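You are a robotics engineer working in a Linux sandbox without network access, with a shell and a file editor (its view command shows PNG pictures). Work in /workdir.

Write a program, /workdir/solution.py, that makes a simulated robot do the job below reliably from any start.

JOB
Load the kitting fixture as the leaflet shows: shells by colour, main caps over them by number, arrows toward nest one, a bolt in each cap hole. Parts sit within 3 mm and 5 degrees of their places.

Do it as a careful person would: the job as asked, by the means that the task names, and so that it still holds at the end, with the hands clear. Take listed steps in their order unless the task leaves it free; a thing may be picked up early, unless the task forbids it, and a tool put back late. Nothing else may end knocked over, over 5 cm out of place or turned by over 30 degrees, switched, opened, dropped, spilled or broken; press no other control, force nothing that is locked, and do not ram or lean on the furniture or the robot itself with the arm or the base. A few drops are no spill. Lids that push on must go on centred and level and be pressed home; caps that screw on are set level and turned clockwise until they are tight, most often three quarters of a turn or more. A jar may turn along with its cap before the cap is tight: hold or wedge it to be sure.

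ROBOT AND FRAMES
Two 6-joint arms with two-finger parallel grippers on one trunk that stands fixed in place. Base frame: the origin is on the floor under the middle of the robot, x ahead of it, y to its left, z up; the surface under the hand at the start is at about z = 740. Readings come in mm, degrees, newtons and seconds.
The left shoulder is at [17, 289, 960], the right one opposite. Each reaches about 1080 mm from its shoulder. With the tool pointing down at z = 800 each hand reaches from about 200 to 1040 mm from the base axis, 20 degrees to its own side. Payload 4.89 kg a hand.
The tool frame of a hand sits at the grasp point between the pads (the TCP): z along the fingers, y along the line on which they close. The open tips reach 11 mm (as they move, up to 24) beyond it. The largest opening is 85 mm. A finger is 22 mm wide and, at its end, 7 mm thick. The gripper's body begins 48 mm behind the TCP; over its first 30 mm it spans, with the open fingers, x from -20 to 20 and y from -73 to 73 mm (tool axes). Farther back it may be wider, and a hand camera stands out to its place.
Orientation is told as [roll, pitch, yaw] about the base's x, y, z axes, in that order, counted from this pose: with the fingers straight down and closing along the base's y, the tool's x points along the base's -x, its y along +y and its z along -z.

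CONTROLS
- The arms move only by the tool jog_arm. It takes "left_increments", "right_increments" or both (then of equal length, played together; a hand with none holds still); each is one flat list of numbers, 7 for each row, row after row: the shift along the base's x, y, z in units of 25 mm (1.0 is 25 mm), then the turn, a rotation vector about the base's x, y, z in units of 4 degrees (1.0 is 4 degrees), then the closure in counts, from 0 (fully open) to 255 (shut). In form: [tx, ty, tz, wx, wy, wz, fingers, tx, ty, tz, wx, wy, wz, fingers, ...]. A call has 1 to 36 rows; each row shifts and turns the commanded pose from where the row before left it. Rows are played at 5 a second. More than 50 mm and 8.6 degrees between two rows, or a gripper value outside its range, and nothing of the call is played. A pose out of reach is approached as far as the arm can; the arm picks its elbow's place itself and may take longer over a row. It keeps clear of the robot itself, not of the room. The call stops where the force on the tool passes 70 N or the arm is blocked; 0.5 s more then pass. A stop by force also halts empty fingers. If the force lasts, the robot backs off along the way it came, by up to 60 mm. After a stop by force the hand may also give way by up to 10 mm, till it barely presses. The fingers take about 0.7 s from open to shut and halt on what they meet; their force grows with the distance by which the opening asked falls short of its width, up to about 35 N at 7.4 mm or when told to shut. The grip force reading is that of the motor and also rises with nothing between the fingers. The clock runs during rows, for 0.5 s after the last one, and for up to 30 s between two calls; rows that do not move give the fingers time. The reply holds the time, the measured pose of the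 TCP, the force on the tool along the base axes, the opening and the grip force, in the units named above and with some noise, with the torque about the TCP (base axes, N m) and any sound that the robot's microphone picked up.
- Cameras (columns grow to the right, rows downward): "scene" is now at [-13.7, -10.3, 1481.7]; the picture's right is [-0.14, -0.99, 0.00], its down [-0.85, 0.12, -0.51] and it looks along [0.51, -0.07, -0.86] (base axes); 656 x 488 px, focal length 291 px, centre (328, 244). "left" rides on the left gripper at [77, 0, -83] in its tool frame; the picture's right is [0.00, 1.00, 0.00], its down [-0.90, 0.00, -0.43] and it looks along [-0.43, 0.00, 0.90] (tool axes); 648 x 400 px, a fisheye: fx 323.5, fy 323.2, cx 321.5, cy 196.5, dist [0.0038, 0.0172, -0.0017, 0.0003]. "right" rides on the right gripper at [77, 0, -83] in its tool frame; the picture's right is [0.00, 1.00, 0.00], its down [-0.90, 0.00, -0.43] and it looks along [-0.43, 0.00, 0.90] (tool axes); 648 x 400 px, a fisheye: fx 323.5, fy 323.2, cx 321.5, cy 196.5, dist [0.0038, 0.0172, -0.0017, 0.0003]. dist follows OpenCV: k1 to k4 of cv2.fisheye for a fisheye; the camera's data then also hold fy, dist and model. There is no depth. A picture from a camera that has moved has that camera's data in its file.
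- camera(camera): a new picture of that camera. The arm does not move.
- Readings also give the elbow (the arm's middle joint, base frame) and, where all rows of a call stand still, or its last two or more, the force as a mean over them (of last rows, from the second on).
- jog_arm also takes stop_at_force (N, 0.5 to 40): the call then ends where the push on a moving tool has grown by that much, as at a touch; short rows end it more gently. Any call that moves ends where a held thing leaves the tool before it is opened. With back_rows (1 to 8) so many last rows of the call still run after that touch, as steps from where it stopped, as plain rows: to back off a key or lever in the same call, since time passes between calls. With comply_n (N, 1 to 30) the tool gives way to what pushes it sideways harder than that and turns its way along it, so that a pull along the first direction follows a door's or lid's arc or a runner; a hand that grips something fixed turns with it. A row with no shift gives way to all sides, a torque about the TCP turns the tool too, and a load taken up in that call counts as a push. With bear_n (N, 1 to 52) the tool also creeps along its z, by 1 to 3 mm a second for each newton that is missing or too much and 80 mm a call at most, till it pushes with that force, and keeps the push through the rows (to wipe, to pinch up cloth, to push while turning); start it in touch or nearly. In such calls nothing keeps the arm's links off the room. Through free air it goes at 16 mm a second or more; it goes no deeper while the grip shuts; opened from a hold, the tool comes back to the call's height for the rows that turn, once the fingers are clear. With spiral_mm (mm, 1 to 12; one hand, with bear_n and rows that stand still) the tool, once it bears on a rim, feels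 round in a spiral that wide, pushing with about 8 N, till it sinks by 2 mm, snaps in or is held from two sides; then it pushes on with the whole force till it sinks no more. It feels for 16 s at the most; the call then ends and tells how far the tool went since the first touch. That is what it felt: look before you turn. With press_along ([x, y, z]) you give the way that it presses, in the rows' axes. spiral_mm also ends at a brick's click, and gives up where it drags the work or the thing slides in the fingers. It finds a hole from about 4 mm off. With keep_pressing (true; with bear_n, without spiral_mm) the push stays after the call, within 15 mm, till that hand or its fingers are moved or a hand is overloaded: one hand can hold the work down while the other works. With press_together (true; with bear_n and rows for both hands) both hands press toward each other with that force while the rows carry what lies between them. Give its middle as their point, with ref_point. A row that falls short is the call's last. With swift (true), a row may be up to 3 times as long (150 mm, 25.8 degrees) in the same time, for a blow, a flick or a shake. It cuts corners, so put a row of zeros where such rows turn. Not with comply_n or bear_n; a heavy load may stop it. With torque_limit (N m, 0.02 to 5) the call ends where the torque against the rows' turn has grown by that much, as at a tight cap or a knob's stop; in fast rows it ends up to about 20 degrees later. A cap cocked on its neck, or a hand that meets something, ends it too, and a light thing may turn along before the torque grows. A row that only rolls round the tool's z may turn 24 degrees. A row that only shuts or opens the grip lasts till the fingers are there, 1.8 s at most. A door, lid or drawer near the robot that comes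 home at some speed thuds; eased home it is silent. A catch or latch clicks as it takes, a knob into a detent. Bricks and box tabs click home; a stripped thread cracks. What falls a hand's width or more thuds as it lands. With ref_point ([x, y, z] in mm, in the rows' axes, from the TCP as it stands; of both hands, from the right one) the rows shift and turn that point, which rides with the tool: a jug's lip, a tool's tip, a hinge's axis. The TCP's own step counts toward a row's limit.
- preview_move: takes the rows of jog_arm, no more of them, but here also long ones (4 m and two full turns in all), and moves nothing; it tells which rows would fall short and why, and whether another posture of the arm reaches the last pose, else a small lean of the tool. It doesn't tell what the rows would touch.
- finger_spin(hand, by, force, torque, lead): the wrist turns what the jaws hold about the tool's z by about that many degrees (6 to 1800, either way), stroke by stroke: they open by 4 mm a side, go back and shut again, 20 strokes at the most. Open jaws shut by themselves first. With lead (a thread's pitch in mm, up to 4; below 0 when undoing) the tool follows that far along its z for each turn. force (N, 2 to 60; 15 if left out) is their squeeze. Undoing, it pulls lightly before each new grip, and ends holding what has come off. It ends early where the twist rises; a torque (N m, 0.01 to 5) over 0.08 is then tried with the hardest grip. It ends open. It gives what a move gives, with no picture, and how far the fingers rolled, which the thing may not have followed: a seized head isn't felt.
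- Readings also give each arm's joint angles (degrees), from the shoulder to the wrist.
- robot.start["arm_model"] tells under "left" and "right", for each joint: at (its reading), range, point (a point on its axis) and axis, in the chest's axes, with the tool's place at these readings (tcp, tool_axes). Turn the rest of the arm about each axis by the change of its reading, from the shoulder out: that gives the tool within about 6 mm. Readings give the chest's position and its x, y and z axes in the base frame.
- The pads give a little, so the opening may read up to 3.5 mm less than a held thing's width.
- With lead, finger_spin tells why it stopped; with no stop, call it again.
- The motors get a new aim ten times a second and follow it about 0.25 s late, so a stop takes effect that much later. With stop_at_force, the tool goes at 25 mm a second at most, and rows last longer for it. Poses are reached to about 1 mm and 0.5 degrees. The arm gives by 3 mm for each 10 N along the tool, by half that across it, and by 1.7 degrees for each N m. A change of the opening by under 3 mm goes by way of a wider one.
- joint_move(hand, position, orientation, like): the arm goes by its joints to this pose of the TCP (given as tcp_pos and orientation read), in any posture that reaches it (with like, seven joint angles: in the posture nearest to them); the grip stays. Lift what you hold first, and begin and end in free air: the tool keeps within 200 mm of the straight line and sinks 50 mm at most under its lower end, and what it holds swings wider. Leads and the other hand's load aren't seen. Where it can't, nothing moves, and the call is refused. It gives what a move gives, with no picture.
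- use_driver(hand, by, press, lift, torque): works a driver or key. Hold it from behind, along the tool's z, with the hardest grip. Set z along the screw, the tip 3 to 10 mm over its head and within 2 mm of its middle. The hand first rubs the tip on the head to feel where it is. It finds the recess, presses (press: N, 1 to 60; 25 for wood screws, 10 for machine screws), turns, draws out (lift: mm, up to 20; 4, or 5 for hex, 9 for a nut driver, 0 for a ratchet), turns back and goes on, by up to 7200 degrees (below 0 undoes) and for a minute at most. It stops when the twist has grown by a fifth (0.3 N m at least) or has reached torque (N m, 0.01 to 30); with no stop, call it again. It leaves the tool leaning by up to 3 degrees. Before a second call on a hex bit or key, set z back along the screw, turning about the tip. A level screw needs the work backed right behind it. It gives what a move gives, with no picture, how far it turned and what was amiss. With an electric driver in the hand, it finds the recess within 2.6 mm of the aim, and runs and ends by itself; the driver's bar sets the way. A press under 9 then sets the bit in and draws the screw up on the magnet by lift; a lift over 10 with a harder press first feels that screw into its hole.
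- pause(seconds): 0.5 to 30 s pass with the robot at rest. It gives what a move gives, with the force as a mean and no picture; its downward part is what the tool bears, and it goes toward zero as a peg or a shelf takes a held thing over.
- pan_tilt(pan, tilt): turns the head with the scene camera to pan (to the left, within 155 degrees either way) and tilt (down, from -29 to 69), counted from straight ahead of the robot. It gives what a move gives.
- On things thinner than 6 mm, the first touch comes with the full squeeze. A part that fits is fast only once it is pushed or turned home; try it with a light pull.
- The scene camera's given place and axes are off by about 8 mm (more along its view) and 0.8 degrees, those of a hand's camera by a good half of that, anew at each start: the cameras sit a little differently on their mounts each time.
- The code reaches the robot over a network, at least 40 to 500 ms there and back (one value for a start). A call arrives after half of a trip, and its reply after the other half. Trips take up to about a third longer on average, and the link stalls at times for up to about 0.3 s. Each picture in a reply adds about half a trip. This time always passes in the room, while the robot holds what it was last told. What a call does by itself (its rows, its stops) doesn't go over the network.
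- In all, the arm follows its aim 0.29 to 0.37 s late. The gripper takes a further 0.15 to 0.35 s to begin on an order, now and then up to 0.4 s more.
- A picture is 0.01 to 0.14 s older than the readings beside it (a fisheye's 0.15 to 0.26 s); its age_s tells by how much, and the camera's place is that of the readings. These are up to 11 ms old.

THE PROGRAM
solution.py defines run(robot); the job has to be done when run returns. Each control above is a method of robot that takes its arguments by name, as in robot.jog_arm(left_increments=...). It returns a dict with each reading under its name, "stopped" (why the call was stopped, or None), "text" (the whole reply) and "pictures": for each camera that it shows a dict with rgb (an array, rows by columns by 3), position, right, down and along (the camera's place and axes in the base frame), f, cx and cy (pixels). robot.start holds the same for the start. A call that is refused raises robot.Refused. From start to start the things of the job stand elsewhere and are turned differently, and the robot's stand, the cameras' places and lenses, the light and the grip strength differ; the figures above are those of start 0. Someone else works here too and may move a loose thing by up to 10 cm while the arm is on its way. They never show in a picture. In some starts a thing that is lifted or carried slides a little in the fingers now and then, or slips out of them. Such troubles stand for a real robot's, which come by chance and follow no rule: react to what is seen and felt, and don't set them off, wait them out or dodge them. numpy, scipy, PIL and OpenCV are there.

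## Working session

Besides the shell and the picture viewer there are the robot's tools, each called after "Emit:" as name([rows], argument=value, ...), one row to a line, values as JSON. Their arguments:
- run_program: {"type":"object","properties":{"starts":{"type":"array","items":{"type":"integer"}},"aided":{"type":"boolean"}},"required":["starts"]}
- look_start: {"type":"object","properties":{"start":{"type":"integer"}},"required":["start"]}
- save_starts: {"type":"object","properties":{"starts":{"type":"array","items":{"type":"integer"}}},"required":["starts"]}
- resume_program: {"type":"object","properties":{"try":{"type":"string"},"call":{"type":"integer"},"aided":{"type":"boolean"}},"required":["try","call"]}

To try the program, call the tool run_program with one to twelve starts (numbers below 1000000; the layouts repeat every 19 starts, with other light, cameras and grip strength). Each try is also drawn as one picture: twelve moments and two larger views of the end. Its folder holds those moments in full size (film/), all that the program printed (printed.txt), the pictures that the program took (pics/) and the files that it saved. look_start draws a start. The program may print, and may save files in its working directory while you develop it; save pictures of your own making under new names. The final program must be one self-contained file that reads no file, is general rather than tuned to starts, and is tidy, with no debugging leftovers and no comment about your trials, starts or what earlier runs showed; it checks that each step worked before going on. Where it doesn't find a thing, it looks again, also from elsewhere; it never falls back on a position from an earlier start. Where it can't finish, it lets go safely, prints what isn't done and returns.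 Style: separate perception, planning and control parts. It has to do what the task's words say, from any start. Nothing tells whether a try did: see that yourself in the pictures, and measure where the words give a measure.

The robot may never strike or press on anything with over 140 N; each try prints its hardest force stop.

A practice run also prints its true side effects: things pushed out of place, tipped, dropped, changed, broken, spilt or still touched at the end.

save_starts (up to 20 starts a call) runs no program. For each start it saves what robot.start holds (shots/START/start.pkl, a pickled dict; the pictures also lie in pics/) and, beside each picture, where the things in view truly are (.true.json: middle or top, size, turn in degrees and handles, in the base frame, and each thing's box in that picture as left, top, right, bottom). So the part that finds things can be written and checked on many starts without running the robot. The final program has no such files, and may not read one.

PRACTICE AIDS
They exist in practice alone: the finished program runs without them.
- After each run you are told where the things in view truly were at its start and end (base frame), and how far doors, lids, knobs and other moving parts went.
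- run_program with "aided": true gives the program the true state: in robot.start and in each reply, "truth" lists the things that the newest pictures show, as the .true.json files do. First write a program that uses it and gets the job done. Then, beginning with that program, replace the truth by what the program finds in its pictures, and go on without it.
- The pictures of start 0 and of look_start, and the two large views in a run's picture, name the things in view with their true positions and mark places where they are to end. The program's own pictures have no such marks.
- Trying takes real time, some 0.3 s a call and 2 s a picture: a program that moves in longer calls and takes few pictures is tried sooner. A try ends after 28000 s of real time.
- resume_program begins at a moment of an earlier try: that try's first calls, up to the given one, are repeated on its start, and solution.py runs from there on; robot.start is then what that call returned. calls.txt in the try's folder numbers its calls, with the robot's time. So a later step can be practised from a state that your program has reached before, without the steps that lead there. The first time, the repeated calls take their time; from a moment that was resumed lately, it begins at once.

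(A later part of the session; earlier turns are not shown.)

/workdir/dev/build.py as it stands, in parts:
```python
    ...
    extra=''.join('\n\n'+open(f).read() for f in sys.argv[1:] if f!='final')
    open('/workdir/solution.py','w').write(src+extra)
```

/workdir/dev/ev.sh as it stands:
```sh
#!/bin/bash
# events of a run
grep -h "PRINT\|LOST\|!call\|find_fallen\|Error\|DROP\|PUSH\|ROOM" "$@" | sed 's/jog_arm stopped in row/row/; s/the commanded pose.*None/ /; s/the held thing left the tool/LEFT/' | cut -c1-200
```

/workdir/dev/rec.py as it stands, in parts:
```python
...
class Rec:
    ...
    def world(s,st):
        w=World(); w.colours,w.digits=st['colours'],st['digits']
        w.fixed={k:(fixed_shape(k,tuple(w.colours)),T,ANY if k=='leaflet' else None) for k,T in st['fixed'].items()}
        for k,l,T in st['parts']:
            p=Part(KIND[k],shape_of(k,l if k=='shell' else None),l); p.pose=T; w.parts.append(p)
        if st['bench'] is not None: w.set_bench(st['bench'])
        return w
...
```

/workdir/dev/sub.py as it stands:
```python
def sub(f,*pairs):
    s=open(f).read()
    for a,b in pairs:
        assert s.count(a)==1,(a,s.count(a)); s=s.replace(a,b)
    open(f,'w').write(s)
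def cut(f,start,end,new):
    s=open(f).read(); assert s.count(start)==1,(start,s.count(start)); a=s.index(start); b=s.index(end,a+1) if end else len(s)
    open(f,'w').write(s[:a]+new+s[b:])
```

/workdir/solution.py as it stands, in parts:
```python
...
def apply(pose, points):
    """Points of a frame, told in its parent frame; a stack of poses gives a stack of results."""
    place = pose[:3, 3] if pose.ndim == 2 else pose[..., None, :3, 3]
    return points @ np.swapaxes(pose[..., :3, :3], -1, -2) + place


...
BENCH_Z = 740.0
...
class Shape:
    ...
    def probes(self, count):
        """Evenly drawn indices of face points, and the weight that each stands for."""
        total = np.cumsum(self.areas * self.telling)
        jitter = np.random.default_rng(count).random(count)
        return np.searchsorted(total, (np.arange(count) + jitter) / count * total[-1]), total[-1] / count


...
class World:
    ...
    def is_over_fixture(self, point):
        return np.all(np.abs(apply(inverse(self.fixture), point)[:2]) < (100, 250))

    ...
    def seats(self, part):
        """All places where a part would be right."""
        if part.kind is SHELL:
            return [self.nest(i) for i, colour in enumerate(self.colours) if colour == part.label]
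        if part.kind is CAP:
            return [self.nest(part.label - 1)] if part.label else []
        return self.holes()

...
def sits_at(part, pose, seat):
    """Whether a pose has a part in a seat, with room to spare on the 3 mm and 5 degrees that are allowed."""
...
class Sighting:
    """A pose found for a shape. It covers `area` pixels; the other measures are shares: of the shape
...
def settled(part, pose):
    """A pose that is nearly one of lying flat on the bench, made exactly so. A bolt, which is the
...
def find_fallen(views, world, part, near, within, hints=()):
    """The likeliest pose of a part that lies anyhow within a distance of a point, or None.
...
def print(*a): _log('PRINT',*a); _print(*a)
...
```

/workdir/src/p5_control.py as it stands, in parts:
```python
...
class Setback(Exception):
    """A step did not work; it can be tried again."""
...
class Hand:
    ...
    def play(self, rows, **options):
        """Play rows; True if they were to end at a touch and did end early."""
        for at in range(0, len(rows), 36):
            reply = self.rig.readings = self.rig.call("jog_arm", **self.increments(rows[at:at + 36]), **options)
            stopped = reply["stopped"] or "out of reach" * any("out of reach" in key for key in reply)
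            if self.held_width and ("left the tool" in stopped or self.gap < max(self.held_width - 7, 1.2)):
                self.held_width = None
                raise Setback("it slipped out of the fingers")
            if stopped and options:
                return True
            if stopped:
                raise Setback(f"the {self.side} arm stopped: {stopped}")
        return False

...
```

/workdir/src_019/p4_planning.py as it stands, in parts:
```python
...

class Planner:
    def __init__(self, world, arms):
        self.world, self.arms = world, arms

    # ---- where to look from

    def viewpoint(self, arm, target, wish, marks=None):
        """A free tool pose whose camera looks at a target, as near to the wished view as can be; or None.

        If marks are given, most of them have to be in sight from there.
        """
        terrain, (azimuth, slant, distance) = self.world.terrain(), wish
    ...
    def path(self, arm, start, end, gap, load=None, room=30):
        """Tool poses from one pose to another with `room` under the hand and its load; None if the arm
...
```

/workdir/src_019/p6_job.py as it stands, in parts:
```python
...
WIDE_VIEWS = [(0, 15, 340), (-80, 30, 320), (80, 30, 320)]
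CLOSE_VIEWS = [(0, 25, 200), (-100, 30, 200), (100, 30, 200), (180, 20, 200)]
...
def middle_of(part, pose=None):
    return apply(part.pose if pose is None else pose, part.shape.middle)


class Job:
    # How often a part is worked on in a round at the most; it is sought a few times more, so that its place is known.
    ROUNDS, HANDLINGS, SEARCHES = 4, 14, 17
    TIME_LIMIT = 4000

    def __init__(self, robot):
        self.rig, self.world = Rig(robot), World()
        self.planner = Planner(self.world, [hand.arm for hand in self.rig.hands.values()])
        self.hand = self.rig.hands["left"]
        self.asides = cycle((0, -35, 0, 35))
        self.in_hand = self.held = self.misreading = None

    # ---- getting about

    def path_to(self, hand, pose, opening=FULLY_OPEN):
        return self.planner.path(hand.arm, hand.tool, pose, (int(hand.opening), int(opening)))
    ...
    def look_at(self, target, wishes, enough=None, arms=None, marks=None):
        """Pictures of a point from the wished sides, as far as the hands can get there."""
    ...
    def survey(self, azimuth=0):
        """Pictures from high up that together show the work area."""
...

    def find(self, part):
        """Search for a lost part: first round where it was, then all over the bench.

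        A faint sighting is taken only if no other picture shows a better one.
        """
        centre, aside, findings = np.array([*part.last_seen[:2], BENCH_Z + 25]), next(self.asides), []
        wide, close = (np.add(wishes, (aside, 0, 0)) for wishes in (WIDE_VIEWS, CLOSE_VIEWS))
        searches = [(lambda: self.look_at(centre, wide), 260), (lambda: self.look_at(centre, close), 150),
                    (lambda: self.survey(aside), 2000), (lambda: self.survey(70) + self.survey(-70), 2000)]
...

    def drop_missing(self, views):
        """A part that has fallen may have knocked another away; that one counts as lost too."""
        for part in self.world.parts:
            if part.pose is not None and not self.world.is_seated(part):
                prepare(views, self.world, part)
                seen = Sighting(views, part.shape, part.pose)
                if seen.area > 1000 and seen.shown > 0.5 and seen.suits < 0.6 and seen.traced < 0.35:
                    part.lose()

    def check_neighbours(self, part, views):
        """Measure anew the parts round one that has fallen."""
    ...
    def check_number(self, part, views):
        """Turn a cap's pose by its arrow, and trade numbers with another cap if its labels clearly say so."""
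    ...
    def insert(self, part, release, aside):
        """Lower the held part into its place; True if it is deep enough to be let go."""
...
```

```bash
cd /workdir; export OMP_NUM_THREADS=1 OPENBLAS_NUM_THREADS=1; for s in 110 112 113 114; do echo == $s; dev/ev.sh runs/019_start$s/log.txt | grep -v find_fallen; done; python dev/l2.py 019
```

```text
== 110
 174.4    !call 91 row 7 (right hand): LEFT;   [] [424.4, -18.9, 790.9] F [-0.2, 0.4, 0.2] gap 0.0
 176.9 PRINT blue shell: it slipped out of the fingers
 176.9    LOST blue shell in let_go [424.6 -18.8 767.1]
 814.7    !call 458 row 9 (right hand): LEFT;   [] [627.4, -234.8, 933.2] F [-0.3, -0.4, 0.8] gap 0.0
 819.4 PRINT bolt: it slipped out of the fingers
 819.4    LOST bolt in let_go [ 627.  -234.9  884.8]
1215.9 PRINT The fixture is loaded.
== 112
 215.3    LOST red shell in note_absent [ 415.5 -120.8  753.3]
 215.3 PRINT red shell: it is no longer between the fingers
 685.0    !call 351 row 13 (left hand): LEFT;   [] [575.8, 136.3, 931.7] F [0.5, 0.0, 0.3] gap 0.1
 690.6 PRINT bolt: it slipped out of the fingers
 690.6    LOST bolt in let_go [576.  136.8 883.6]
 781.9    LOST bolt in push_free [386.8  92.6 762.7]
 783.8 PUSH bolt {} True call 383 1.8s
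1372.8 PRINT The fixture is loaded.
== 113
 467.1    !call 255 row 13 (left hand): LEFT;   [] [500.8, 410.7, 861.0] F [1.7, 1.1, -0.3] gap 0.1
 470.9 PRINT cap 3: it slipped out of the fingers
 470.9    LOST cap 3 in let_go [500.9 409.7 843.6]
 602.2    !call 312 row 20 (left hand): LEFT;   [] [493.4, 301.2, 851.0] F [-0.3, 0.0, -1.1] gap 0.1
 607.4 PRINT cap 2: it slipped out of the fingers
 607.4    LOST cap 2 in let_go [493.  300.9 832.6]
 686.5    !call 346 row 6 (left hand): LEFT;   [] [527.4, 366.1, 848.4] F [0.1, 0.3, -0.9] gap 0.0
 690.8 PRINT cap 2: it slipped out of the fingers
 690.8    LOST cap 2 in let_go [481.3 348.4 834.6]
1002.8    !call 499 row 10 (left hand): LEFT;   [] [506.0, 100.7, 930.4] F [0.4, -0.4, -0.1] gap 0.0
1007.4 PRINT bolt: it slipped out of the fingers
1007.4    LOST bolt in let_go [507.1 100.7 882.9]
1111.7 PRINT bolt: it slipped out of the fingers
1111.7    LOST bolt in let_go [411.1 391.3 771.1]
1281.0 PRINT bolt: it does not go into its place
1294.2    LOST bolt in let_go [ 660.5 -238.3  787.9]
1886.1 PRINT The fixture is loaded.
== 114
 170.9    LOST blue shell in note_absent [336.6 129.5 753.3]
 170.9 PRINT blue shell: it is no longer between the fingers
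1059.0 PRINT The fixture is loaded.
108 fixture err [-0.3  -0.18] 0.01
  caps (-0.1 0.0 -0.4) (-0.3 0.6 0.2) (0.1 0.1 -0.3) (-0.1 0.2 -0.8) (0.6 -0.5 0.0)
  bolts (0.0 0.3 t1) (-0.8 1.4 t1) (-0.2 0.2 t1) (-0.5 -0.6 t1) (0.5 -1.1 t1) (-0.4 0.3 t0) (-0.5 0.4 t1) (-0.3 0.5 t0) (-0.6 1.2 t1) (-0.0 -0.2 t1)
109 fixture err [0.58 0.3 ] -0.02
  caps (1.5 0.2 -0.0) (1.2 -0.0 0.0) (0.6 0.9 -0.1) (1.3 0.3 -0.1) (1.6 0.3 0.0)
  bolts (1.2 -0.7 t1) (0.9 -0.1 t0) (0.8 0.3 t0) (1.1 -0.2 t0) (1.5 -0.1 t0) (0.7 0.2 t1) (1.6 0.2 t1) (0.2 0.5 t1) (1.4 0.1 t1) (0.8 0.8 t1)
110 fixture err [ 0.26 -0.24] 0.00
  caps (0.7 -0.0 -0.1) (0.3 -0.4 -0.2) (-0.4 0.2 -0.1) (-0.2 0.9 -0.1) (0.5 0.2 -0.2)
  bolts (0.3 -0.5 t1) (0.2 -0.2 t0) (0.0 0.5 t1) (0.1 0.4 t0) (-0.1 -0.1 t1) (0.0 -0.5 t1) (-0.2 -0.5 t1) (-0.3 -0.0 t0) (-1.0 0.9 t1) (1.0 -0.3 t0)
111 fixture err [0.   0.44] -0.02
  caps (0.5 0.1 -0.3) (0.6 0.2 -0.3) (-0.2 0.4 -0.2) (-0.8 0.8 -0.2) (0.8 1.3 -0.1)
  bolts (0.1 0.0 t1) (0.2 -0.6 t1) (-0.6 -0.2 t1) (-0.8 -0.3 t1) (0.7 0.9 t1) (-0.1 0.4 t1) (0.5 0.1 t0) (-0.8 0.5 t1) (-0.7 0.7 t0) (0.5 1.2 t0)
112 fixture err [-0.41  0.83] 0.08
  caps (-0.2 0.4 -0.2) (0.5 1.5 0.3) (-0.4 0.5 0.2) (-0.6 0.6 0.1) (0.4 1.7 -0.0)
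  bolts (0.4 -0.1 t1) (0.6 1.1 t0) (-0.9 0.4 t1) (0.0 -0.2 t0) (0.6 1.2 t0) (-0.1 0.1 t0) (0.2 1.2 t1) (-0.5 0.0 t0) (-1.1 0.2 t1) (0.7 1.5 t1)
113 fixture err [-0.1   0.43] -0.03
  caps (0.7 0.8 -0.2) (0.5 0.2 0.1) (0.2 0.3 -0.0) (0.9 0.7 -0.0) (0.2 0.6 -0.2)
  bolts (0.7 0.3 t0) (1.2 -0.5 t0) (-0.2 -0.5 t1) (1.0 -0.0 t0) (0.2 -0.0 t0) (-0.0 1.0 t1) (0.8 0.2 t1) (0.1 -0.3 t1) (0.9 -0.0 t1) (-0.5 0.9 t1)
114 fixture err [0.29 0.19] -0.02
  caps (0.7 -0.1 -0.1) (0.1 1.0 -0.1) (0.3 1.2 -0.1) (0.6 0.4 0.3) (-0.1 1.4 -0.1)
  bolts (0.8 -0.6 t0) (0.3 0.7 t0) (0.1 1.7 t1) (0.9 -0.3 t0) (0.4 1.3 t1) (0.7 -0.5 t0) (0.2 0.8 t0) (0.6 0.6 t1) (0.6 -0.6 t1) (0.4 0.8 t0)
115 fixture err [-0.27  0.15] 0.08
  caps (-0.9 0.2 -0.1) (-0.7 -0.1 0.4) (-0.1 0.6 0.5) (-0.2 0.7 -0.1) (-0.1 -0.1 -0.2)
  bolts (-1.4 0.4 t1) (-0.7 0.2 t0) (-0.2 0.8 t0) (-0.4 0.6 t0) (-0.1 -1.0 t1) (-1.6 0.5 t0) (-1.6 0.2 t1) (0.4 0.3 t1) (-1.0 0.7 t1) (-0.9 -0.2 t1)
[0.11 0.23] [0.71 0.6 ] [1.47 1.54 1.6  1.62 1.64 1.67 1.68 1.72]
[ 0.25  0.45 -0.07] [0.59 0.5  0.22]
```

```bash
cd /workdir; n=$(grep -n "does not go" runs/019_start113/log.txt | cut -d: -f1); sed -n "$((n-62)),$((n+6))p" runs/019_start113/log.txt | grep -v read_cap | cut -c1-200
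```

```text
1137.9    find_fallen bolt [128, 129, 130] [433.3 436.  744.6  89.4  -1.9 -48.4] s0.88 a0.56 e0.89 n2522   3.9s
1167.4    find_fallen bolt [130, 129, 131, 132, 133] [433.4 436.3 744.7  89.3  -0.1 -50.3] s0.91 a0.60 e0.86 n8774   5.4s
1167.4 transfer bolt call 579 ('left', '[ 399.5  381.1  767.6   40.6 -121.5]', 9, 29) 2.3s
1189.5    track bolt [134] [432.7 436.2 746.9  90.1  50.4 -92.8] s0.86 a0.55 e0.90 n2252 d [-0.7 -0.2 -0.   2.2 -1.5  0. ]  0.2s
1193.4    settle [-0.6 -0.1  1. ]
1195.8    feel [-0.2  0.  -0. ] F [0.3, -0.2, -0.6]
1195.8    track bolt [135] [432.8 436.1 746.8  90.   50.6 -92.7] s0.95 a0.64 e0.66 n4621 d [ 0.2 -0.1 -0.1 -0.  -0.   0.2]  0.2s
1199.0    close 9 9.5 misreading [0. 0. 0. 0. 0. 0.] 37.7 call 587
1199.0    release [43.5 93.  34.   0.   0.   0. ] tool [510.5 143.4 849.5  45.   -0. ] fall 9.1 n 56 0.2s
1204.8    find_in_hand bolt [136] [388.5 215.1 784.9  18.7  -1.7  -3.9] s1.00 a0.15 e0.76 n3992 slide [ 1.3 -1.5  0.3 -6.6 -4.3 -7.1]  0.8s
1204.8    release [43.5 93.  34.   0.   0.   0. ] tool [511.6 144.8 851.7  40.7  -9.7] fall 10.2 n 22 0.2s
1210.1    find_in_hand bolt [137] [527.4 143.3 844.5   0.8   2.4  -2.5] s0.97 a-0.03 e0.81 n4190 slide [-1.9  0.3 -0.9  1.7  2.3  1.9]  0.8s
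1210.1    track cap 2 [137] [485.4 143.4 774.   -0.1  -0.1   0.1] s0.92 a0.30 e0.85 n15203 d [-0.2  0.2 -0.   0.   0.1 -0.1]  0.1s
1213.7    settle [-0.5 -0.  -0. ]
1216.8    feel [-1.  -0.9  0.3] F [-0.4, 0.3, -0.3]
1216.8    find_in_hand bolt [138] [538.8 141.1 784.8  -1.   -7.8   0. ] s0.99 a-0.01 e0.83 n2578 slide [-0.9 -0.1  3.1 -0.1 -7.9  0. ]  0.8s
1216.8    check_bolt False tip [10.6 -2.5 10.8] misreading [0. 0. 0. 0. 0. 0.]
1216.8    release [43.5 93.  34.   0.   0.   0. ] tool [508.3 144.9 854.5  35.   -7.2] fall 12.9 n 4 0.2s
1220.6    find_in_hand bolt [139] [538.9 141.8 841.7  -1.1  -7.2   0.2] s0.99 a-0.01 e0.79 n3957 slide [-0.1  0.   0.1  0.   0.6 -0.2]  0.6s
1220.6    release [43.5 93.  34.   0.   0.   0. ] tool [508.2 144.9 854.5  35.7  -7.5] fall 12.9 n 4 0.2s
1223.7    find_in_hand bolt [140] [528.1 143.9 838.3  -0.    0.5   1. ] s0.98 a-0.02 e0.76 n3914 slide [-0.3 -0.1 -0.1 -0.5  0.5 -0.6]  0.9s
1223.7    track cap 2 [140] [485.5 143.4 774.   -0.2  -0.1   0.1] s0.93 a0.32 e0.84 n17282 d [-0.   0.3 -0.   0.   0.1 -0. ]  0.2s
1227.2    settle [ 0.3 -0.1 -0.7]
1228.6    feel [ 0.6  0.  37.3] F [0.1, -0.3, 1.2]
1228.6    find_in_hand bolt [141] [529.2 143.7 823.5   0.2  -0.1  -0.8] s0.99 a-0.01 e0.79 n3948 slide [-0.3  0.1 -0.2  0.3  0.2  0.6]  0.8s
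1228.6    check_bolt True tip [ 1.6 -0.1 49. ] misreading [-0.8  0.1  0.6  0.   0.  -0. ]
1228.6    release [43.5 93.  34.   0.   0.   0. ] tool [507.  145.2 854.4  36.4  -7.5] fall 12.8 n 2 0.2s
1232.0    find_in_hand bolt [142] [528.6 143.  838.    0.2   0.1   0.1] s0.98 a-0.02 e0.78 n3891 slide [ 0.3 -0.1  0.3 -0.5  0.1 -0.7]  0.7s
1232.0    release [43.5 93.  34.   0.   0.   0. ] tool [507.1 145.3 854.4  36.4  -8.4] fall 12.5 n 2 0.2s
1235.2    find_in_hand bolt [143] [527.7 143.8 838.7   0.2   0.   -1.3] s0.98 a-0.02 e0.80 n3980 slide [ 0.   0.2  0.   0.8 -0.1  1.2]  0.7s
1235.2    track cap 2 [143] [485.  143.4 774.   -0.2   0.    0.1] s0.92 a0.32 e0.86 n17659 d [-0.4  0.2 -0.1  0.   0.2 -0.1]  0.1s
1238.5    settle [ 0.1  0.  -1. ]
1240.0    feel [-0.5  0.  37. ] F [0.2, 0.0, 0.1]
1240.0    find_in_hand bolt [144] [528.1 143.4 823.6  -0.5   0.3   1.2] s0.99 a-0.01 e0.73 n3860 slide [-0.7 -0.1 -0.4 -0.7  0.4 -1.5]  0.8s
1240.0    check_bolt True tip [ 1.  -0.3 49. ] misreading [-1.   0.1  0.6  0.   0.  -0. ]
1240.0    release [43.5 93.  34.   0.   0.   0. ] tool [506.8 145.3 855.1  36.8  -8.8] fall 13.7 n 2 0.3s
1243.4    find_in_hand bolt [145] [528.4 144.  838.1  -0.1   0.4   1.2] s0.99 a-0.01 e0.75 n3887 slide [ 0.2 -0.   0.1  0.  -0.1  0.3]  0.7s
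1243.4    release [43.5 93.  34.   0.   0.   0. ] tool [506.9 145.3 855.   36.6  -8.4] fall 13.4 n 2 0.2s
1246.5    find_in_hand bolt [146] [527.9 143.3 839.1  -0.2  -0.2   0.1] s0.99 a-0.01 e0.76 n3912 slide [ 0.1 -0.   0.1  0.  -0.1 -0.2]  0.8s
1246.5    track cap 2 [146] [485.4 143.3 774.   -0.2   0.    0.1] s0.92 a0.32 e0.85 n17636 d [-0.1  0.2 -0.  -0.   0.2 -0. ]  0.2s
1254.5    settle [-0.3  0.1  0.4]
1256.1    feel [-0.5  1.1 36.7] F [1.7, 0.8, 0.9]
1256.1    find_in_hand bolt [147] [526.3 144.9 823.8   0.2  -0.8  -0.7] s0.99 a-0.01 e0.76 n3902 slide [ 0.3 -0.   0.1 -0.  -0.5  0.3]  0.8s
1256.1    check_bolt True tip [-0.9  1.1 49. ] misreading [-1.2  0.2  0.8  0.   0.  -0. ]
1256.1    release [43.5 93.  34.   0.   0.   0. ] tool [506.8 145.3 855.1  36.1  -8.3] fall 12.9 n 2 0.2s
1259.5    find_in_hand bolt [148] [525.7 144.8 838.7   0.   -0.1  -1.5] s0.98 a-0.02 e0.78 n3955 slide [ 0.   0.1  0.   0.6 -0.   0.6]  0.8s
1259.5    release [43.5 93.  34.   0.   0.   0. ] tool [506.8 145.2 855.1  36.1  -7.6] fall 12.9 n 2 0.2s
1262.8    find_in_hand bolt [149] [526.9 143.1 838.7   0.   -0.1   0.2] s0.98 a-0.02 e0.76 n3968 slide [-0.2 -0.  -0.1 -0.1  0.  -0.2]  0.8s
1262.8    track cap 2 [149] [485.5 143.2 774.   -0.1  -0.1   0.1] s0.92 a0.32 e0.84 n17726 d [ 0.   0.1 -0.   0.   0.1 -0. ]  0.1s
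1266.2    settle [ 0.2  0.2 -0.3]
1267.7    feel [ 0.7  0.1 36.6] F [0.2, 0.1, 1.1]
1267.7    find_in_hand bolt [150] [527.7 145.3 823.4  -0.2   0.4   1.4] s1.00 a-0.00 e0.70 n3880 slide [-0.4 -0.1 -0.2 -0.5  0.6 -1.1]  0.8s
1267.7    check_bolt True tip [-0.1  1.9 49. ] misreading [-0.7  0.1  0.5  0.  -0.  -0. ]
1267.7    release [43.5 93.  34.   0.   0.   0. ] tool [507.1 145.3 854.5  36.7  -9.2] fall 13.2 n 2 0.2s
1271.1    find_in_hand bolt [151] [525.4 145.3 838.    0.1   1.7   2. ] s0.99 a-0.01 e0.73 n3803 slide [-0.2 -0.1  0.1 -0.4  1.2 -0.4]  0.9s
1271.1    release [43.5 93.  34.   0.   0.   0. ] tool [506.9 145.4 854.4  37.9  -9.8] fall 13.1 n 3 0.2s
1274.5    find_in_hand bolt [152] [526.1 144.  839.1   0.1   2.6  -2.1] s0.99 a-0.01 e0.77 n3839 slide [-1.   0.4 -0.2  1.4  2.5  1.6]  0.8s
1274.5    track cap 2 [152] [485.5 143.2 774.   -0.2  -0.1   0.1] s0.93 a0.34 e0.85 n17645 d [-0.1  0.1 -0.  -0.1  0.1 -0.1]  0.2s
1279.5    settle [-0.   0.   0.2]
1281.0    feel [ 0.3 -0.2 36.8] F [0.6, -0.6, 1.2]
1281.0    find_in_hand bolt [153] [527.8 142.  823.6   0.1   0.3   0.5] s0.99 a-0.01 e0.76 n3848 slide [-0.3 -0.1 -0.2 -0.5  0.2 -0.4]  0.8s
1281.0    check_bolt True tip [ 0.4 -1.6 49. ] misreading [-1.   0.1  0.7  0.   0.  -0. ]
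1281.0 PRINT bolt: it does not go into its place
1281.0    preview: left hand would fall short: row 7 (row 7: the arm would meet the robot's body; short by 48.0 mm and 0.0 degrees; no clear posture reaches the last pose from here; it does with the t
1294.2    feel [0.6 0.  5. ] F [1.2, -0.2, 1.3]
1294.2    LOST bolt in let_go [ 660.5 -238.3  787.9]
1303.7    track cap 1 [154] [486.  237.1 774.    0.7  -0.3  -0.2] s0.90 a0.17 e0.74 n12015 d [ 0.8  0.3  0.   0.7 -0.3 -0.2]  0.1s
1303.7    track bolt [154] [529.  236.2 774.   -0.   -0.1  -0.1] s0.89 a0.44 e0.79 n1501 d [ 0.2 -0.2  0.  -0.  -0.1 -0.1]  0.2s
```

```bash
cd /workdir; export OMP_NUM_THREADS=1 OPENBLAS_NUM_THREADS=1; cat dev/build.py; cat > /tmp/ed.py <<'E'
import sys; sys.path.insert(0,'dev')
from sub import *
sub('src/p5_control.py',
('''            stopped = reply["stopped"] or "out of reach" * any("out of reach" in key for key in reply)
''','''            stopped = reply["stopped"] or next((key for key in reply if "out of reach" in key), "")
'''))
sub('src/p4_planning.py',
('''class Planner:
''','''class Planner:
    """Chooses views, grasps, places and paths from what is known of the world; it moves nothing."""

'''))
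f='src/p6_job.py'
sub(f,
('''class Job:
''','''class Job:
    """The steps of the work, each with its check.

    `in_hand` is the part that the working hand holds and `held` its pose in the tool frame;
    `misreading` is what the hand's camera adds to that pose when it looks at the part.
    """

'''))
cut(f,'    def find(self, part):','    def drop_missing','''    def search(self, part, views, centre, within, close):
        """Seek a part in pictures, and go for a closer look; the sighting, or None, and the pictures of it."""
        self.drop_missing(views)
        seen = find_fallen(views, self.world, part, centre, within)
        if seen:
            near, marks = middle_of(part, seen.pose), apply(seen.pose, part.shape.points[part.shape.probes(30)[0]])
            views.sort(key=lambda view: -Sighting([view], part.shape, seen.pose).area)
            views = views[:2] + self.look_at(near, close, enough=3, marks=marks)
            seen = find_fallen(views, self.world, part, near, 60, [seen.pose])
        return seen, views

    def trust(self, part, seen):
        """How sure a sighting is. Among the fixture's own shapes, only one in a seat is hard to mistake."""
        seated = any(sits_at(part, seen.pose, seat) for seat in self.world.seats(part))
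        return seen.weight + 15 * (seated or not self.world.is_over_fixture(middle_of(part, seen.pose)))

    def find(self, part):
        """Search for a lost part: first round where it was, then all over the bench.

        A faint sighting is taken only if no other picture shows a better one.
        """
        centre, aside, findings = np.array([*part.last_seen[:2], BENCH_Z + 25]), next(self.asides), []
        wide, close = (np.add(wishes, (aside, 0, 0)) for wishes in (WIDE_VIEWS, CLOSE_VIEWS))
        searches = [(lambda: self.look_at(centre, wide), 260), (lambda: self.look_at(centre, close), 150),
                    (lambda: self.survey(aside), 2000), (lambda: self.survey(70) + self.survey(-70), 2000)]
        for pictures, within in searches:
            seen, views = self.search(part, pictures(), centre, within, close)
            if seen:
                findings.append((seen, views))
                if self.trust(part, seen) > 25:
                    break
        if not findings:
            part.attempts += 8
            raise Setback("it was not found")
        seen, views = max(findings, key=lambda finding: self.trust(part, finding[0]))
        part.pose = settled(part, seen.pose)
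        self.check_number(part, views)
        self.check_neighbours(part, views)

''')
E
python /tmp/ed.py; python dev/build.py; python dev/build.py final; python -c "import solution; print('ok')"; awk 'length>120' solution.py; wc -l solution.py; grep -n "^ *#" solution.py | grep -v "=====" ; grep -n "print(\|open(\|pickle\|truth" solution.py
python - <<'E'
import ast,re,collections
s=open('/workdir/solution.py').read(); t=ast.parse(s)
words=collections.Counter(re.findall(r'[A-Za-z_]\w*',s))
names=[n.name for n in ast.walk(t) if isinstance(n,(ast.FunctionDef,ast.ClassDef))]+[n.id for n in ast.walk(t) if isinstance(n,ast.Name) and isinstance(n.ctx,ast.Store)]+[n.attr for n in ast.walk(t) if isinstance(n,ast.Attribute) and isinstance(n.ctx,ast.Store)]+[a.asname or a.name for n in ast.walk(t) if isinstance(n,(ast.Import,ast.ImportFrom)) for a in n.names]
print('unused',sorted({n for n in names if words[n]<2}))
for f in ast.walk(t):
    if isinstance(f,ast.FunctionDef):
        st={n.id for n in ast.walk(f) if isinstance(n,ast.Name) and isinstance(n.ctx,ast.Store)}|{a.arg for a in f.args.args}
        ld={n.id for n in ast.walk(f) if isinstance(n,ast.Name) and isinstance(n.ctx,ast.Load)}
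        if st-ld-{'_','self'}: print(f.name,st-ld-{'_','self'})
print(re.findall(r'\n\n\n\n.*',s), repr(s[-60:]))
E
grep -h "out of reach" runs/01[5-9]*/log.txt | head -3 | cut -c1-220
```

```text
import sys,glob
src='\n\n\n'.join(open(f).read().strip() for f in sorted(glob.glob('/workdir/src/p*.py')))+'\n'
open('/workdir/dev/sol.py','w').write(src)
if len(sys.argv)>1:
    extra=''.join('\n\n'+open(f).read() for f in sys.argv[1:] if f!='final')
    open('/workdir/solution.py','w').write(src+extra)
ok
2501 solution.py
21:# Geometry
111:# Models: what the things measure and look like
263:# The numbers on a cap, two on its crown and one on each flank; each reads upward along its x.
582:# Perception: pictures, and fitting models to them
585:# Seen from inside a face of each look, the change of (r, g, b) across its edge.
956:# Perception: finding the things
1284:    # The inside of a shell is bare metal like much of the fixture, so its edges have to be clearer.
1328:# Planning: reach, grasps, places and paths
1488:    # ---- where to look from
1505:    # ---- how to hold a part and where to put it
1625:    # ---- how to free a part that cannot be gripped where it lies
1668:    # ---- how to get there
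1732:# Control: moving the arms and taking pictures
1893:# The job
1896:# Views as (azimuth, slant, distance); those for calibration with a place along the row of patches.
1901:# Where to try next, beside the measured place, when a part does not go in.
1916:    # How often a part is worked on in a round at the most; it is sought a few times more, so that its place is known.
1927:    # ---- getting about
1992:    # ---- learning the station
2082:    # ---- keeping track of the parts
2174:    # ---- picking up
2258:    # ---- putting down
2395:    # ---- the order of the work
2462:            print(f"{part}: {setback}")
2480:            print("Not in place:", ", ".join(undone) or "any part")
2482:            print("The fixture is loaded.")
2493:            print(f"Stopped: {reason}")
unused ['__str__']
[] '       self.report()\n\n\ndef run(robot):\n    Job(robot).run()\n'
1102.1    !call 484 jog_arm  None ['left hand out of reach, approached as far as the arm can'] [296.5, -103.3, 807.8] F [0.4, -0.5, 0.8] gap 44.9
1103.5 PRINT cap 5: the left arm stopped: out of reach
1103.5    !call 485 jog_arm  None ['left hand out of reach, approached as far as the arm can'] [296.5, -103.3, 807.6] F [-1.2, 0.5, -0.3] gap 44.9
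```

```bash
cd /workdir; cp -r src src_020; cp solution.py dev/final_020.py; md5sum solution.py
```

```text
7a9a63422bcad48c103cf99aae2890a7  solution.py
```

Emit:
run_program(starts=[116,117,118,119,120,121,122,123])

```text
start 116: the program ran to its end; ended at 4067 s after 1859 calls; force stops 0; side effects: kit bolt8 on the floor; picture: runs/020_start116/film.png
truly, at the start (base frame, mm): blue bearing shell middle [265.0, 9.0, 753.0], turned -80.0 degrees; main cap middle [359.0, 249.0, 769.0], turned 164.0 degrees; flange bolt middle [315.0, -367.0, 794.0], turned -90.0 degrees; flange bolt middle [370.0, -367.0, 794.0], turned -73.0 degrees; red bearing shell middle [265.0, -186.0, 753.0], turned -26.0 degrees; main cap middle [525.0, 260.0, 769.0], turned 18.0 degrees; flange bolt middle [425.0, -367.0, 794.0], turned -56.0 degrees; flange bolt middle [480.0, -367.0, 794.0], turned -39.0 degrees; green bearing shell middle [360.0, 77.0, 753.0], turned -176.0 degrees; main cap middle [637.0, 291.0, 769.0], turned 54.0 degrees; flange bolt middle [535.0, -367.0, 794.0], turned -22.0 degrees; flange bolt middle [315.0, -423.0, 794.0], turned -5.0 degrees; red bearing shell middle [354.0, -34.0, 753.0], turned -140.0 degrees; main cap middle [266.0, 257.0, 769.0], turned -8.0 degrees; flange bolt middle [370.0, -423.0, 794.0], turned 12.0 degrees; flange bolt middle [425.0, -423.0, 794.0], turned 29.0 degrees
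truly, at the end (base frame, mm): main cap middle [484.0, 136.0, 803.0], turned -90.0 degrees; flange bolt middle [535.0, -367.0, 794.0], turned -88.0 degrees; flange bolt middle [526.0, 136.0, 820.0], turned 11.0 degrees; red bearing shell middle [485.0, -143.0, 787.0], turned -90.0 degrees; main cap middle [485.0, 44.0, 803.0], turned -90.0 degrees; flange bolt middle [480.0, -368.0, 794.0], turned -50.0 degrees; flange bolt middle [530.0, -143.0, 820.0], turned 1.0 degrees; green bearing shell middle [485.0, -50.0, 787.0], turned 90.0 degrees; main cap middle [486.0, -50.0, 803.0], turned -90.0 degrees; flange bolt middle [529.0, -234.0, 820.0], turned 51.0 degrees; flange bolt middle [425.0, -368.0, 794.0], turned 1.0 degrees; main cap middle [486.0, -143.0, 803.0], turned -90.0 degrees; flange bolt middle [314.0, -367.0, 794.0], turned -8.0 degrees; yellow bearing shell middle [485.0, -236.0, 787.0], turned -90.0 degrees; main cap middle [485.0, -235.0, 803.0], turned -90.0 degrees; flange bolt middle [371.0, -367.0, 794.0], turned 19.0 degrees
bolt: it slipped out of the fingers
bolt: it slipped out of the fingers
bolt: no way to grip it was found
bolt: no way to grip it was found
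bolt: it is not where it was
bolt: it was not found
bolt: it slipped out of the fingers
bolt: no way to grip it was found
bolt: it was not found
Stopped: the job takes too long
Not in place: bolt, bolt, bolt, bolt, bolt, bolt

start 117: the program ran to its end; ended at 1703 s after 839 calls; force stops 0; side effects: none; picture: runs/020_start117/film.png
truly, at the start (base frame, mm): blue bearing shell middle [377.0, 171.0, 753.0], turned -60.0 degrees; main cap middle [528.0, 437.0, 769.0], turned -14.0 degrees; flange bolt middle [415.0, -217.0, 794.0], turned -90.0 degrees; flange bolt middle [470.0, -217.0, 794.0], turned -73.0 degrees; red bearing shell middle [403.0, -116.0, 753.0], turned 5.0 degrees; main cap middle [648.0, 547.0, 769.0], turned -12.0 degrees; flange bolt middle [525.0, -217.0, 794.0], turned -56.0 degrees; flange bolt middle [580.0, -217.0, 794.0], turned -39.0 degrees; green bearing shell middle [385.0, 310.0, 753.0], turned 34.0 degrees; main cap middle [778.0, 409.0, 769.0], turned -110.0 degrees; flange bolt middle [635.0, -217.0, 794.0], turned -22.0 degrees; flange bolt middle [415.0, -273.0, 794.0], turned -5.0 degrees; red bearing shell middle [434.0, 105.0, 753.0], turned -94.0 degrees; main cap middle [378.0, 493.0, 769.0], turned 25.0 degrees; flange bolt middle [470.0, -273.0, 794.0], turned 12.0 degrees; flange bolt middle [525.0, -273.0, 794.0], turned 29.0 degrees
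truly, at the end (base frame, mm): blue bearing shell middle [585.0, 286.0, 787.0], turned -90.0 degrees; main cap middle [585.0, 286.0, 803.0], turned -90.0 degrees; flange bolt middle [627.0, 288.0, 820.0], turned -17.0 degrees; flange bolt middle [627.0, 193.0, 820.0], turned -49.0 degrees; main cap middle [584.0, 193.0, 803.0], turned -90.0 degrees; flange bolt middle [628.0, 102.0, 820.0], turned -31.0 degrees; flange bolt middle [629.0, 7.0, 820.0], turned 13.0 degrees; green bearing shell middle [585.0, 100.0, 787.0], turned 90.0 degrees; main cap middle [585.0, 101.0, 803.0], turned -90.0 degrees; flange bolt middle [628.0, -88.0, 820.0], turned -19.0 degrees; flange bolt middle [540.0, 194.0, 820.0], turned 21.0 degrees; red bearing shell middle [585.0, 193.0, 787.0], turned -90.0 degrees; main cap middle [585.0, 6.0, 803.0], turned -90.0 degrees; flange bolt middle [543.0, 102.0, 820.0], turned 40.0 degrees; flange bolt middle [541.0, 5.0, 820.0], turned 59.0 degrees; yellow bearing shell middle [585.0, -86.0, 787.0], turned -90.0 degrees
bolt: it slipped out of the fingers
bolt: it slipped out of the fingers
bolt: it slipped out of the fingers
bolt: it slipped out of the fingers
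The fixture is loaded.

start 118: the program ran to its end; ended at 1061 s after 585 calls; force stops 0; side effects: none; picture: runs/020_start118/film.png
truly, at the start (base frame, mm): blue bearing shell middle [448.0, 136.0, 753.0], turned -111.0 degrees; main cap middle [455.0, 262.0, 769.0], turned -16.0 degrees; flange bolt middle [415.0, -367.0, 794.0], turned -90.0 degrees; flange bolt middle [470.0, -367.0, 794.0], turned -73.0 degrees; red bearing shell middle [370.0, -258.0, 753.0], turned -174.0 degrees; main cap middle [560.0, 278.0, 769.0], turned -3.0 degrees; flange bolt middle [525.0, -367.0, 794.0], turned -56.0 degrees; flange bolt middle [580.0, -367.0, 794.0], turned -39.0 degrees; green bearing shell middle [376.0, 139.0, 753.0], turned -169.0 degrees; main cap middle [784.0, 284.0, 769.0], turned 148.0 degrees; flange bolt middle [635.0, -367.0, 794.0], turned -22.0 degrees; flange bolt middle [415.0, -423.0, 794.0], turned -5.0 degrees; red bearing shell middle [450.0, -55.0, 753.0], turned -4.0 degrees; main cap middle [374.0, 300.0, 769.0], turned 160.0 degrees; flange bolt middle [470.0, -423.0, 794.0], turned 12.0 degrees; flange bolt middle [525.0, -423.0, 794.0], turned 29.0 degrees
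truly, at the end (base frame, mm): main cap middle [586.0, 137.0, 803.0], turned -90.0 degrees; flange bolt middle [628.0, 135.0, 820.0], turned -61.0 degrees; flange bolt middle [628.0, 44.0, 820.0], turned -50.0 degrees; red bearing shell middle [585.0, -143.0, 787.0], turned -90.0 degrees; main cap middle [586.0, 43.0, 803.0], turned -90.0 degrees; flange bolt middle [629.0, -50.0, 820.0], turned -31.0 degrees; flange bolt middle [628.0, -144.0, 820.0], turned -1.0 degrees; green bearing shell middle [585.0, -50.0, 787.0], turned 90.0 degrees; main cap middle [585.0, -51.0, 803.0], turned -90.0 degrees; flange bolt middle [627.0, -237.0, 820.0], turned -19.0 degrees; flange bolt middle [543.0, 137.0, 820.0], turned 60.0 degrees; main cap middle [585.0, -144.0, 803.0], turned -90.0 degrees; flange bolt middle [543.0, 41.0, 820.0], turned 77.0 degrees; flange bolt middle [542.0, -50.0, 820.0], turned 62.0 degrees; yellow bearing shell middle [585.0, -236.0, 787.0], turned -90.0 degrees; main cap middle [585.0, -236.0, 803.0], turned -90.0 degrees
The fixture is loaded.

start 119: the program ran to its end; ended at 1508 s after 686 calls; force stops 0; side effects: none; picture: runs/020_start119/film.png
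truly, at the start (base frame, mm): blue bearing shell middle [384.0, 43.0, 753.0], turned -35.0 degrees; main cap middle [481.0, 274.0, 769.0], turned 2.0 degrees; flange bolt middle [415.0, -367.0, 794.0], turned -90.0 degrees; flange bolt middle [470.0, -367.0, 794.0], turned -73.0 degrees; red bearing shell middle [386.0, -207.0, 753.0], turned -155.0 degrees; main cap middle [630.0, 336.0, 769.0], turned -9.0 degrees; flange bolt middle [525.0, -367.0, 794.0], turned -56.0 degrees; flange bolt middle [580.0, -367.0, 794.0], turned -39.0 degrees; green bearing shell middle [433.0, 168.0, 753.0], turned 100.0 degrees; main cap middle [748.0, 269.0, 769.0], turned -17.0 degrees; flange bolt middle [635.0, -367.0, 794.0], turned -22.0 degrees; flange bolt middle [415.0, -423.0, 794.0], turned -5.0 degrees; red bearing shell middle [410.0, -31.0, 753.0], turned 146.0 degrees; main cap middle [390.0, 285.0, 769.0], turned 176.0 degrees; flange bolt middle [470.0, -423.0, 794.0], turned 12.0 degrees; flange bolt middle [525.0, -423.0, 794.0], turned 29.0 degrees
truly, at the end (base frame, mm): main cap middle [584.0, 136.0, 803.0], turned -90.0 degrees; flange bolt middle [627.0, 135.0, 820.0], turned -68.0 degrees; flange bolt middle [628.0, 44.0, 820.0], turned -10.0 degrees; red bearing shell middle [585.0, -144.0, 787.0], turned -90.0 degrees; main cap middle [586.0, 43.0, 803.0], turned -90.0 degrees; flange bolt middle [627.0, -50.0, 820.0], turned -28.0 degrees; flange bolt middle [627.0, -143.0, 820.0], turned -8.0 degrees; green bearing shell middle [585.0, -50.0, 787.0], turned 90.0 degrees; main cap middle [584.0, -49.0, 803.0], turned -90.0 degrees; flange bolt middle [628.0, -235.0, 820.0], turned 11.0 degrees; flange bolt middle [541.0, 135.0, 820.0], turned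 54.0 degrees; main cap middle [584.0, -143.0, 803.0], turned -90.0 degrees; flange bolt middle [543.0, 43.0, 820.0], turned 69.0 degrees; flange bolt middle [540.0, -49.0, 820.0], turned 80.0 degrees; yellow bearing shell middle [585.0, -236.0, 787.0], turned -90.0 degrees; main cap middle [586.0, -235.0, 803.0], turned -90.0 degrees
blue shell: it is no longer between the fingers
red shell: it slipped out of the fingers
cap 3: it slipped out of the fingers
The fixture is loaded.

start 120: the program ran to its end; ended at 1640 s after 786 calls; force stops 0; side effects: none; picture: runs/020_start120/film.png
truly, at the start (base frame, mm): blue bearing shell middle [385.0, -162.0, 753.0], turned 15.0 degrees; main cap middle [400.0, 287.0, 769.0], turned -5.0 degrees; flange bolt middle [365.0, -417.0, 794.0], turned -90.0 degrees; flange bolt middle [420.0, -417.0, 794.0], turned -73.0 degrees; red bearing shell middle [369.0, -287.0, 753.0], turned 135.0 degrees; main cap middle [482.0, 224.0, 769.0], turned 26.0 degrees; flange bolt middle [475.0, -417.0, 794.0], turned -56.0 degrees; flange bolt middle [530.0, -417.0, 794.0], turned -39.0 degrees; green bearing shell middle [352.0, 52.0, 753.0], turned -59.0 degrees; main cap middle [723.0, 293.0, 769.0], turned 42.0 degrees; flange bolt middle [585.0, -417.0, 794.0], turned -22.0 degrees; flange bolt middle [365.0, -473.0, 794.0], turned -5.0 degrees; red bearing shell middle [337.0, -64.0, 753.0], turned -110.0 degrees; main cap middle [343.0, 160.0, 769.0], turned -2.0 degrees; flange bolt middle [420.0, -473.0, 794.0], turned 12.0 degrees; flange bolt middle [475.0, -473.0, 794.0], turned 29.0 degrees
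truly, at the end (base frame, mm): main cap middle [536.0, 86.0, 803.0], turned -90.0 degrees; flange bolt middle [578.0, 86.0, 820.0], turned -31.0 degrees; flange bolt middle [578.0, -8.0, 820.0], turned -18.0 degrees; main cap middle [535.0, -7.0, 803.0], turned -90.0 degrees; flange bolt middle [578.0, -100.0, 820.0], turned -28.0 degrees; flange bolt middle [578.0, -192.0, 820.0], turned -9.0 degrees; green bearing shell middle [535.0, -100.0, 787.0], turned -90.0 degrees; main cap middle [535.0, -100.0, 803.0], turned -90.0 degrees; flange bolt middle [577.0, -286.0, 820.0], turned 9.0 degrees; flange bolt middle [493.0, 86.0, 820.0], turned 51.0 degrees; red bearing shell middle [535.0, -193.0, 787.0], turned -90.0 degrees; main cap middle [535.0, -193.0, 803.0], turned -90.0 degrees; flange bolt middle [492.0, -7.0, 820.0], turned 78.0 degrees; flange bolt middle [493.0, -101.0, 820.0], turned 91.0 degrees; yellow bearing shell middle [535.0, -286.0, 787.0], turned -89.0 degrees; main cap middle [535.0, -286.0, 803.0], turned -90.0 degrees
green shell: it slipped out of the fingers
yellow shell: it is no longer between the fingers
yellow shell: the left arm stopped: left hand out of reach, approached as far as the arm can
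yellow shell: it slipped out of the fingers
bolt: it slipped out of the fingers
The fixture is loaded.

start 121: the program ran to its end; ended at 1261 s after 610 calls; force stops 0; side effects: none; picture: runs/020_start121/film.png
truly, at the start (base frame, mm): blue bearing shell middle [359.0, 110.0, 753.0], turned -135.0 degrees; main cap middle [407.0, 297.0, 769.0], turned -1.0 degrees; flange bolt middle [365.0, -267.0, 794.0], turned -90.0 degrees; flange bolt middle [420.0, -267.0, 794.0], turned -73.0 degrees; red bearing shell middle [339.0, -142.0, 753.0], turned 50.0 degrees; main cap middle [568.0, 355.0, 769.0], turned 4.0 degrees; flange bolt middle [475.0, -267.0, 794.0], turned -56.0 degrees; flange bolt middle [530.0, -267.0, 794.0], turned -39.0 degrees; green bearing shell middle [368.0, 178.0, 753.0], turned 65.0 degrees; main cap middle [648.0, 409.0, 769.0], turned 20.0 degrees; flange bolt middle [585.0, -267.0, 794.0], turned -22.0 degrees; flange bolt middle [365.0, -323.0, 794.0], turned -5.0 degrees; red bearing shell middle [385.0, -57.0, 753.0], turned -97.0 degrees; main cap middle [327.0, 356.0, 769.0], turned -26.0 degrees; flange bolt middle [420.0, -323.0, 794.0], turned 12.0 degrees; flange bolt middle [475.0, -323.0, 794.0], turned 29.0 degrees
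truly, at the end (base frame, mm): blue bearing shell middle [535.0, 236.0, 787.0], turned -90.0 degrees; main cap middle [534.0, 236.0, 803.0], turned -89.0 degrees; flange bolt middle [578.0, 236.0, 820.0], turned -30.0 degrees; flange bolt middle [578.0, 141.0, 820.0], turned -42.0 degrees; main cap middle [536.0, 142.0, 803.0], turned -90.0 degrees; flange bolt middle [577.0, 49.0, 820.0], turned -29.0 degrees; flange bolt middle [578.0, -45.0, 820.0], turned -10.0 degrees; green bearing shell middle [535.0, 50.0, 787.0], turned 90.0 degrees; main cap middle [534.0, 50.0, 803.0], turned -90.0 degrees; flange bolt middle [578.0, -136.0, 820.0], turned -18.0 degrees; flange bolt middle [491.0, 235.0, 820.0], turned 20.0 degrees; main cap middle [536.0, -44.0, 803.0], turned -90.0 degrees; flange bolt middle [493.0, 143.0, 820.0], turned 68.0 degrees; flange bolt middle [490.0, 50.0, 820.0], turned 59.0 degrees; yellow bearing shell middle [535.0, -136.0, 787.0], turned -90.0 degrees; main cap middle [535.0, -135.0, 803.0], turned -90.0 degrees
green shell: it is no longer between the fingers
The fixture is loaded.

start 122: the program ran to its end; ended at 978 s after 572 calls; force stops 0; side effects: none; picture: runs/020_start122/film.png
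truly, at the start (base frame, mm): blue bearing shell middle [316.0, 205.0, 753.0], turned 121.0 degrees; main cap middle [416.0, 310.0, 769.0], turned 0.0 degrees; flange bolt middle [365.0, -317.0, 794.0], turned -90.0 degrees; flange bolt middle [420.0, -317.0, 794.0], turned -73.0 degrees; red bearing shell middle [334.0, -81.0, 753.0], turned 45.0 degrees; main cap middle [619.0, 316.0, 769.0], turned -5.0 degrees; flange bolt middle [475.0, -317.0, 794.0], turned -56.0 degrees; flange bolt middle [530.0, -317.0, 794.0], turned -39.0 degrees; green bearing shell middle [357.0, 109.0, 753.0], turned -28.0 degrees; main cap middle [715.0, 412.0, 769.0], turned -150.0 degrees; flange bolt middle [585.0, -317.0, 794.0], turned -22.0 degrees; flange bolt middle [365.0, -373.0, 794.0], turned -5.0 degrees; red bearing shell middle [399.0, 9.0, 753.0], turned 25.0 degrees; main cap middle [339.0, 327.0, 769.0], turned 133.0 degrees; flange bolt middle [420.0, -373.0, 794.0], turned 12.0 degrees; flange bolt middle [475.0, -373.0, 794.0], turned 29.0 degrees
truly, at the end (base frame, mm): main cap middle [534.0, 186.0, 803.0], turned -90.0 degrees; flange bolt middle [577.0, 186.0, 820.0], turned -29.0 degrees; flange bolt middle [578.0, 95.0, 820.0], turned -41.0 degrees; main cap middle [535.0, 94.0, 803.0], turned -90.0 degrees; flange bolt middle [578.0, 0.0, 820.0], turned -21.0 degrees; flange bolt middle [578.0, -94.0, 820.0], turned -39.0 degrees; green bearing shell middle [535.0, 0.0, 787.0], turned -90.0 degrees; main cap middle [536.0, 0.0, 803.0], turned -90.0 degrees; flange bolt middle [577.0, -186.0, 820.0], turned 9.0 degrees; flange bolt middle [491.0, 186.0, 820.0], turned 58.0 degrees; main cap middle [535.0, -93.0, 803.0], turned -90.0 degrees;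 flange bolt middle [491.0, 93.0, 820.0], turned 69.0 degrees; flange bolt middle [492.0, -1.0, 820.0], turned 91.0 degrees; yellow bearing shell middle [535.0, -186.0, 787.0], turned 90.0 degrees; main cap middle [534.0, -186.0, 803.0], turned -90.0 degrees; flange bolt middle [492.0, -94.0, 820.0], turned 79.0 degrees
The fixture is loaded.

start 123: the program ran to its end; ended at 1218 s after 579 calls; force stops 0; side effects: none; picture: runs/020_start123/film.png
truly, at the start (base frame, mm): blue bearing shell middle [501.0, 35.0, 753.0], turned -80.0 degrees; main cap middle [511.0, 175.0, 769.0], turned 176.0 degrees; flange bolt middle [465.0, -367.0, 794.0], turned -90.0 degrees; flange bolt middle [520.0, -367.0, 794.0], turned -73.0 degrees; red bearing shell middle [465.0, -199.0, 753.0], turned -124.0 degrees; main cap middle [566.0, 300.0, 769.0], turned -6.0 degrees; flange bolt middle [575.0, -367.0, 794.0], turned -56.0 degrees; flange bolt middle [630.0, -367.0, 794.0], turned -39.0 degrees; green bearing shell middle [426.0, 85.0, 753.0], turned 158.0 degrees; main cap middle [764.0, 272.0, 769.0], turned 123.0 degrees; flange bolt middle [685.0, -367.0, 794.0], turned -22.0 degrees; flange bolt middle [465.0, -423.0, 794.0], turned -5.0 degrees; red bearing shell middle [496.0, -32.0, 753.0], turned 13.0 degrees; main cap middle [427.0, 182.0, 769.0], turned 143.0 degrees; flange bolt middle [520.0, -423.0, 794.0], turned 12.0 degrees; flange bolt middle [575.0, -423.0, 794.0], turned 29.0 degrees
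truly, at the end (base frame, mm): main cap middle [634.0, 136.0, 803.0], turned -90.0 degrees; flange bolt middle [676.0, 136.0, 820.0], turned -60.0 degrees; flange bolt middle [678.0, 43.0, 820.0], turned -40.0 degrees; red bearing shell middle [635.0, -143.0, 787.0], turned -90.0 degrees; main cap middle [635.0, 43.0, 803.0], turned -90.0 degrees; flange bolt middle [678.0, -49.0, 820.0], turned -29.0 degrees; flange bolt middle [677.0, -142.0, 820.0], turned -10.0 degrees; green bearing shell middle [635.0, -51.0, 787.0], turned 90.0 degrees; main cap middle [635.0, -49.0, 803.0], turned -90.0 degrees; flange bolt middle [679.0, -236.0, 820.0], turned 12.0 degrees; flange bolt middle [590.0, 135.0, 820.0], turned 52.0 degrees; main cap middle [634.0, -143.0, 803.0], turned -90.0 degrees; flange bolt middle [592.0, 44.0, 820.0], turned 77.0 degrees; flange bolt middle [592.0, -49.0, 820.0], turned 60.0 degrees; yellow bearing shell middle [635.0, -235.0, 787.0], turned 90.0 degrees; main cap middle [635.0, -237.0, 803.0], turned -90.0 degrees
bolt: it slipped out of the fingers
The fixture is loaded.
```

```bash
cd /workdir; ls runs/020_start116/pics | wc -l; ls runs/020_start116/pics | sed -n '1,6p'; head -c 900 runs/020_start116/calls.txt; echo; cat runs/020_start116/printed.txt; grep -n -i "left the tool\|thud\|sound\|heard" runs/020_start116/calls.txt | cut -c1-260 | head -30
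```

```text
1028
000_left.json
000_left.png
000_right.json
000_right.png
000_scene.json
000_scene.png
1 4.0 s jog_arm
2 7.6 s jog_arm
3 7.7 s camera
4 9.3 s preview_move
5 13.8 s jog_arm
6 13.9 s camera
7 14.4 s preview_move
8 19.4 s jog_arm
9 19.6 s camera
10 20.0 s preview_move
11 23.0 s jog_arm
12 23.1 s camera
13 23.6 s preview_move
14 27.1 s jog_arm
15 27.2 s camera
16 27.7 s preview_move
17 31.7 s jog_arm
18 31.8 s camera
19 32.3 s preview_move
20 35.5 s jog_arm
21 35.6 s camera
22 36.1 s preview_move
23 39.8 s jog_arm
24 39.9 s camera
25 46.4 s jog_arm
26 46.9 s preview_move
27 51.7 s jog_arm
28 51.9 s camera
29 52.4 s preview_move
30 57.4 s jog_arm
31 57.5 s camera
32 58.1 s preview_move
33 61.3 s jog_arm
34 61.4 s camera
35 61.9 s preview_move
36 64.9 s jog_arm
37 65.1 s camera
38 65.5 s preview_move
39 69.3 s jog_arm
40 69.5 s camera
41 70.0 s preview_move
42 73.0 s jog_arm
43 73.1 s camera
44 73.6 s preview_move
45 76.8 s jog_arm
46 77.0 s camera
47 82.0 s preview_move
48 87.5
bolt: it slipped out of the fingers
bolt: it slipped out of the fingers
bolt: no way to grip it was found
bolt: no way to grip it was found
bolt: it is not where it was
bolt: it was not found
bolt: it slipped out of the fingers
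bolt: no way to grip it was found
bolt: it was not found
Stopped: the job takes too long
Not in place: bolt, bolt, bolt, bolt, bolt, bolt
```

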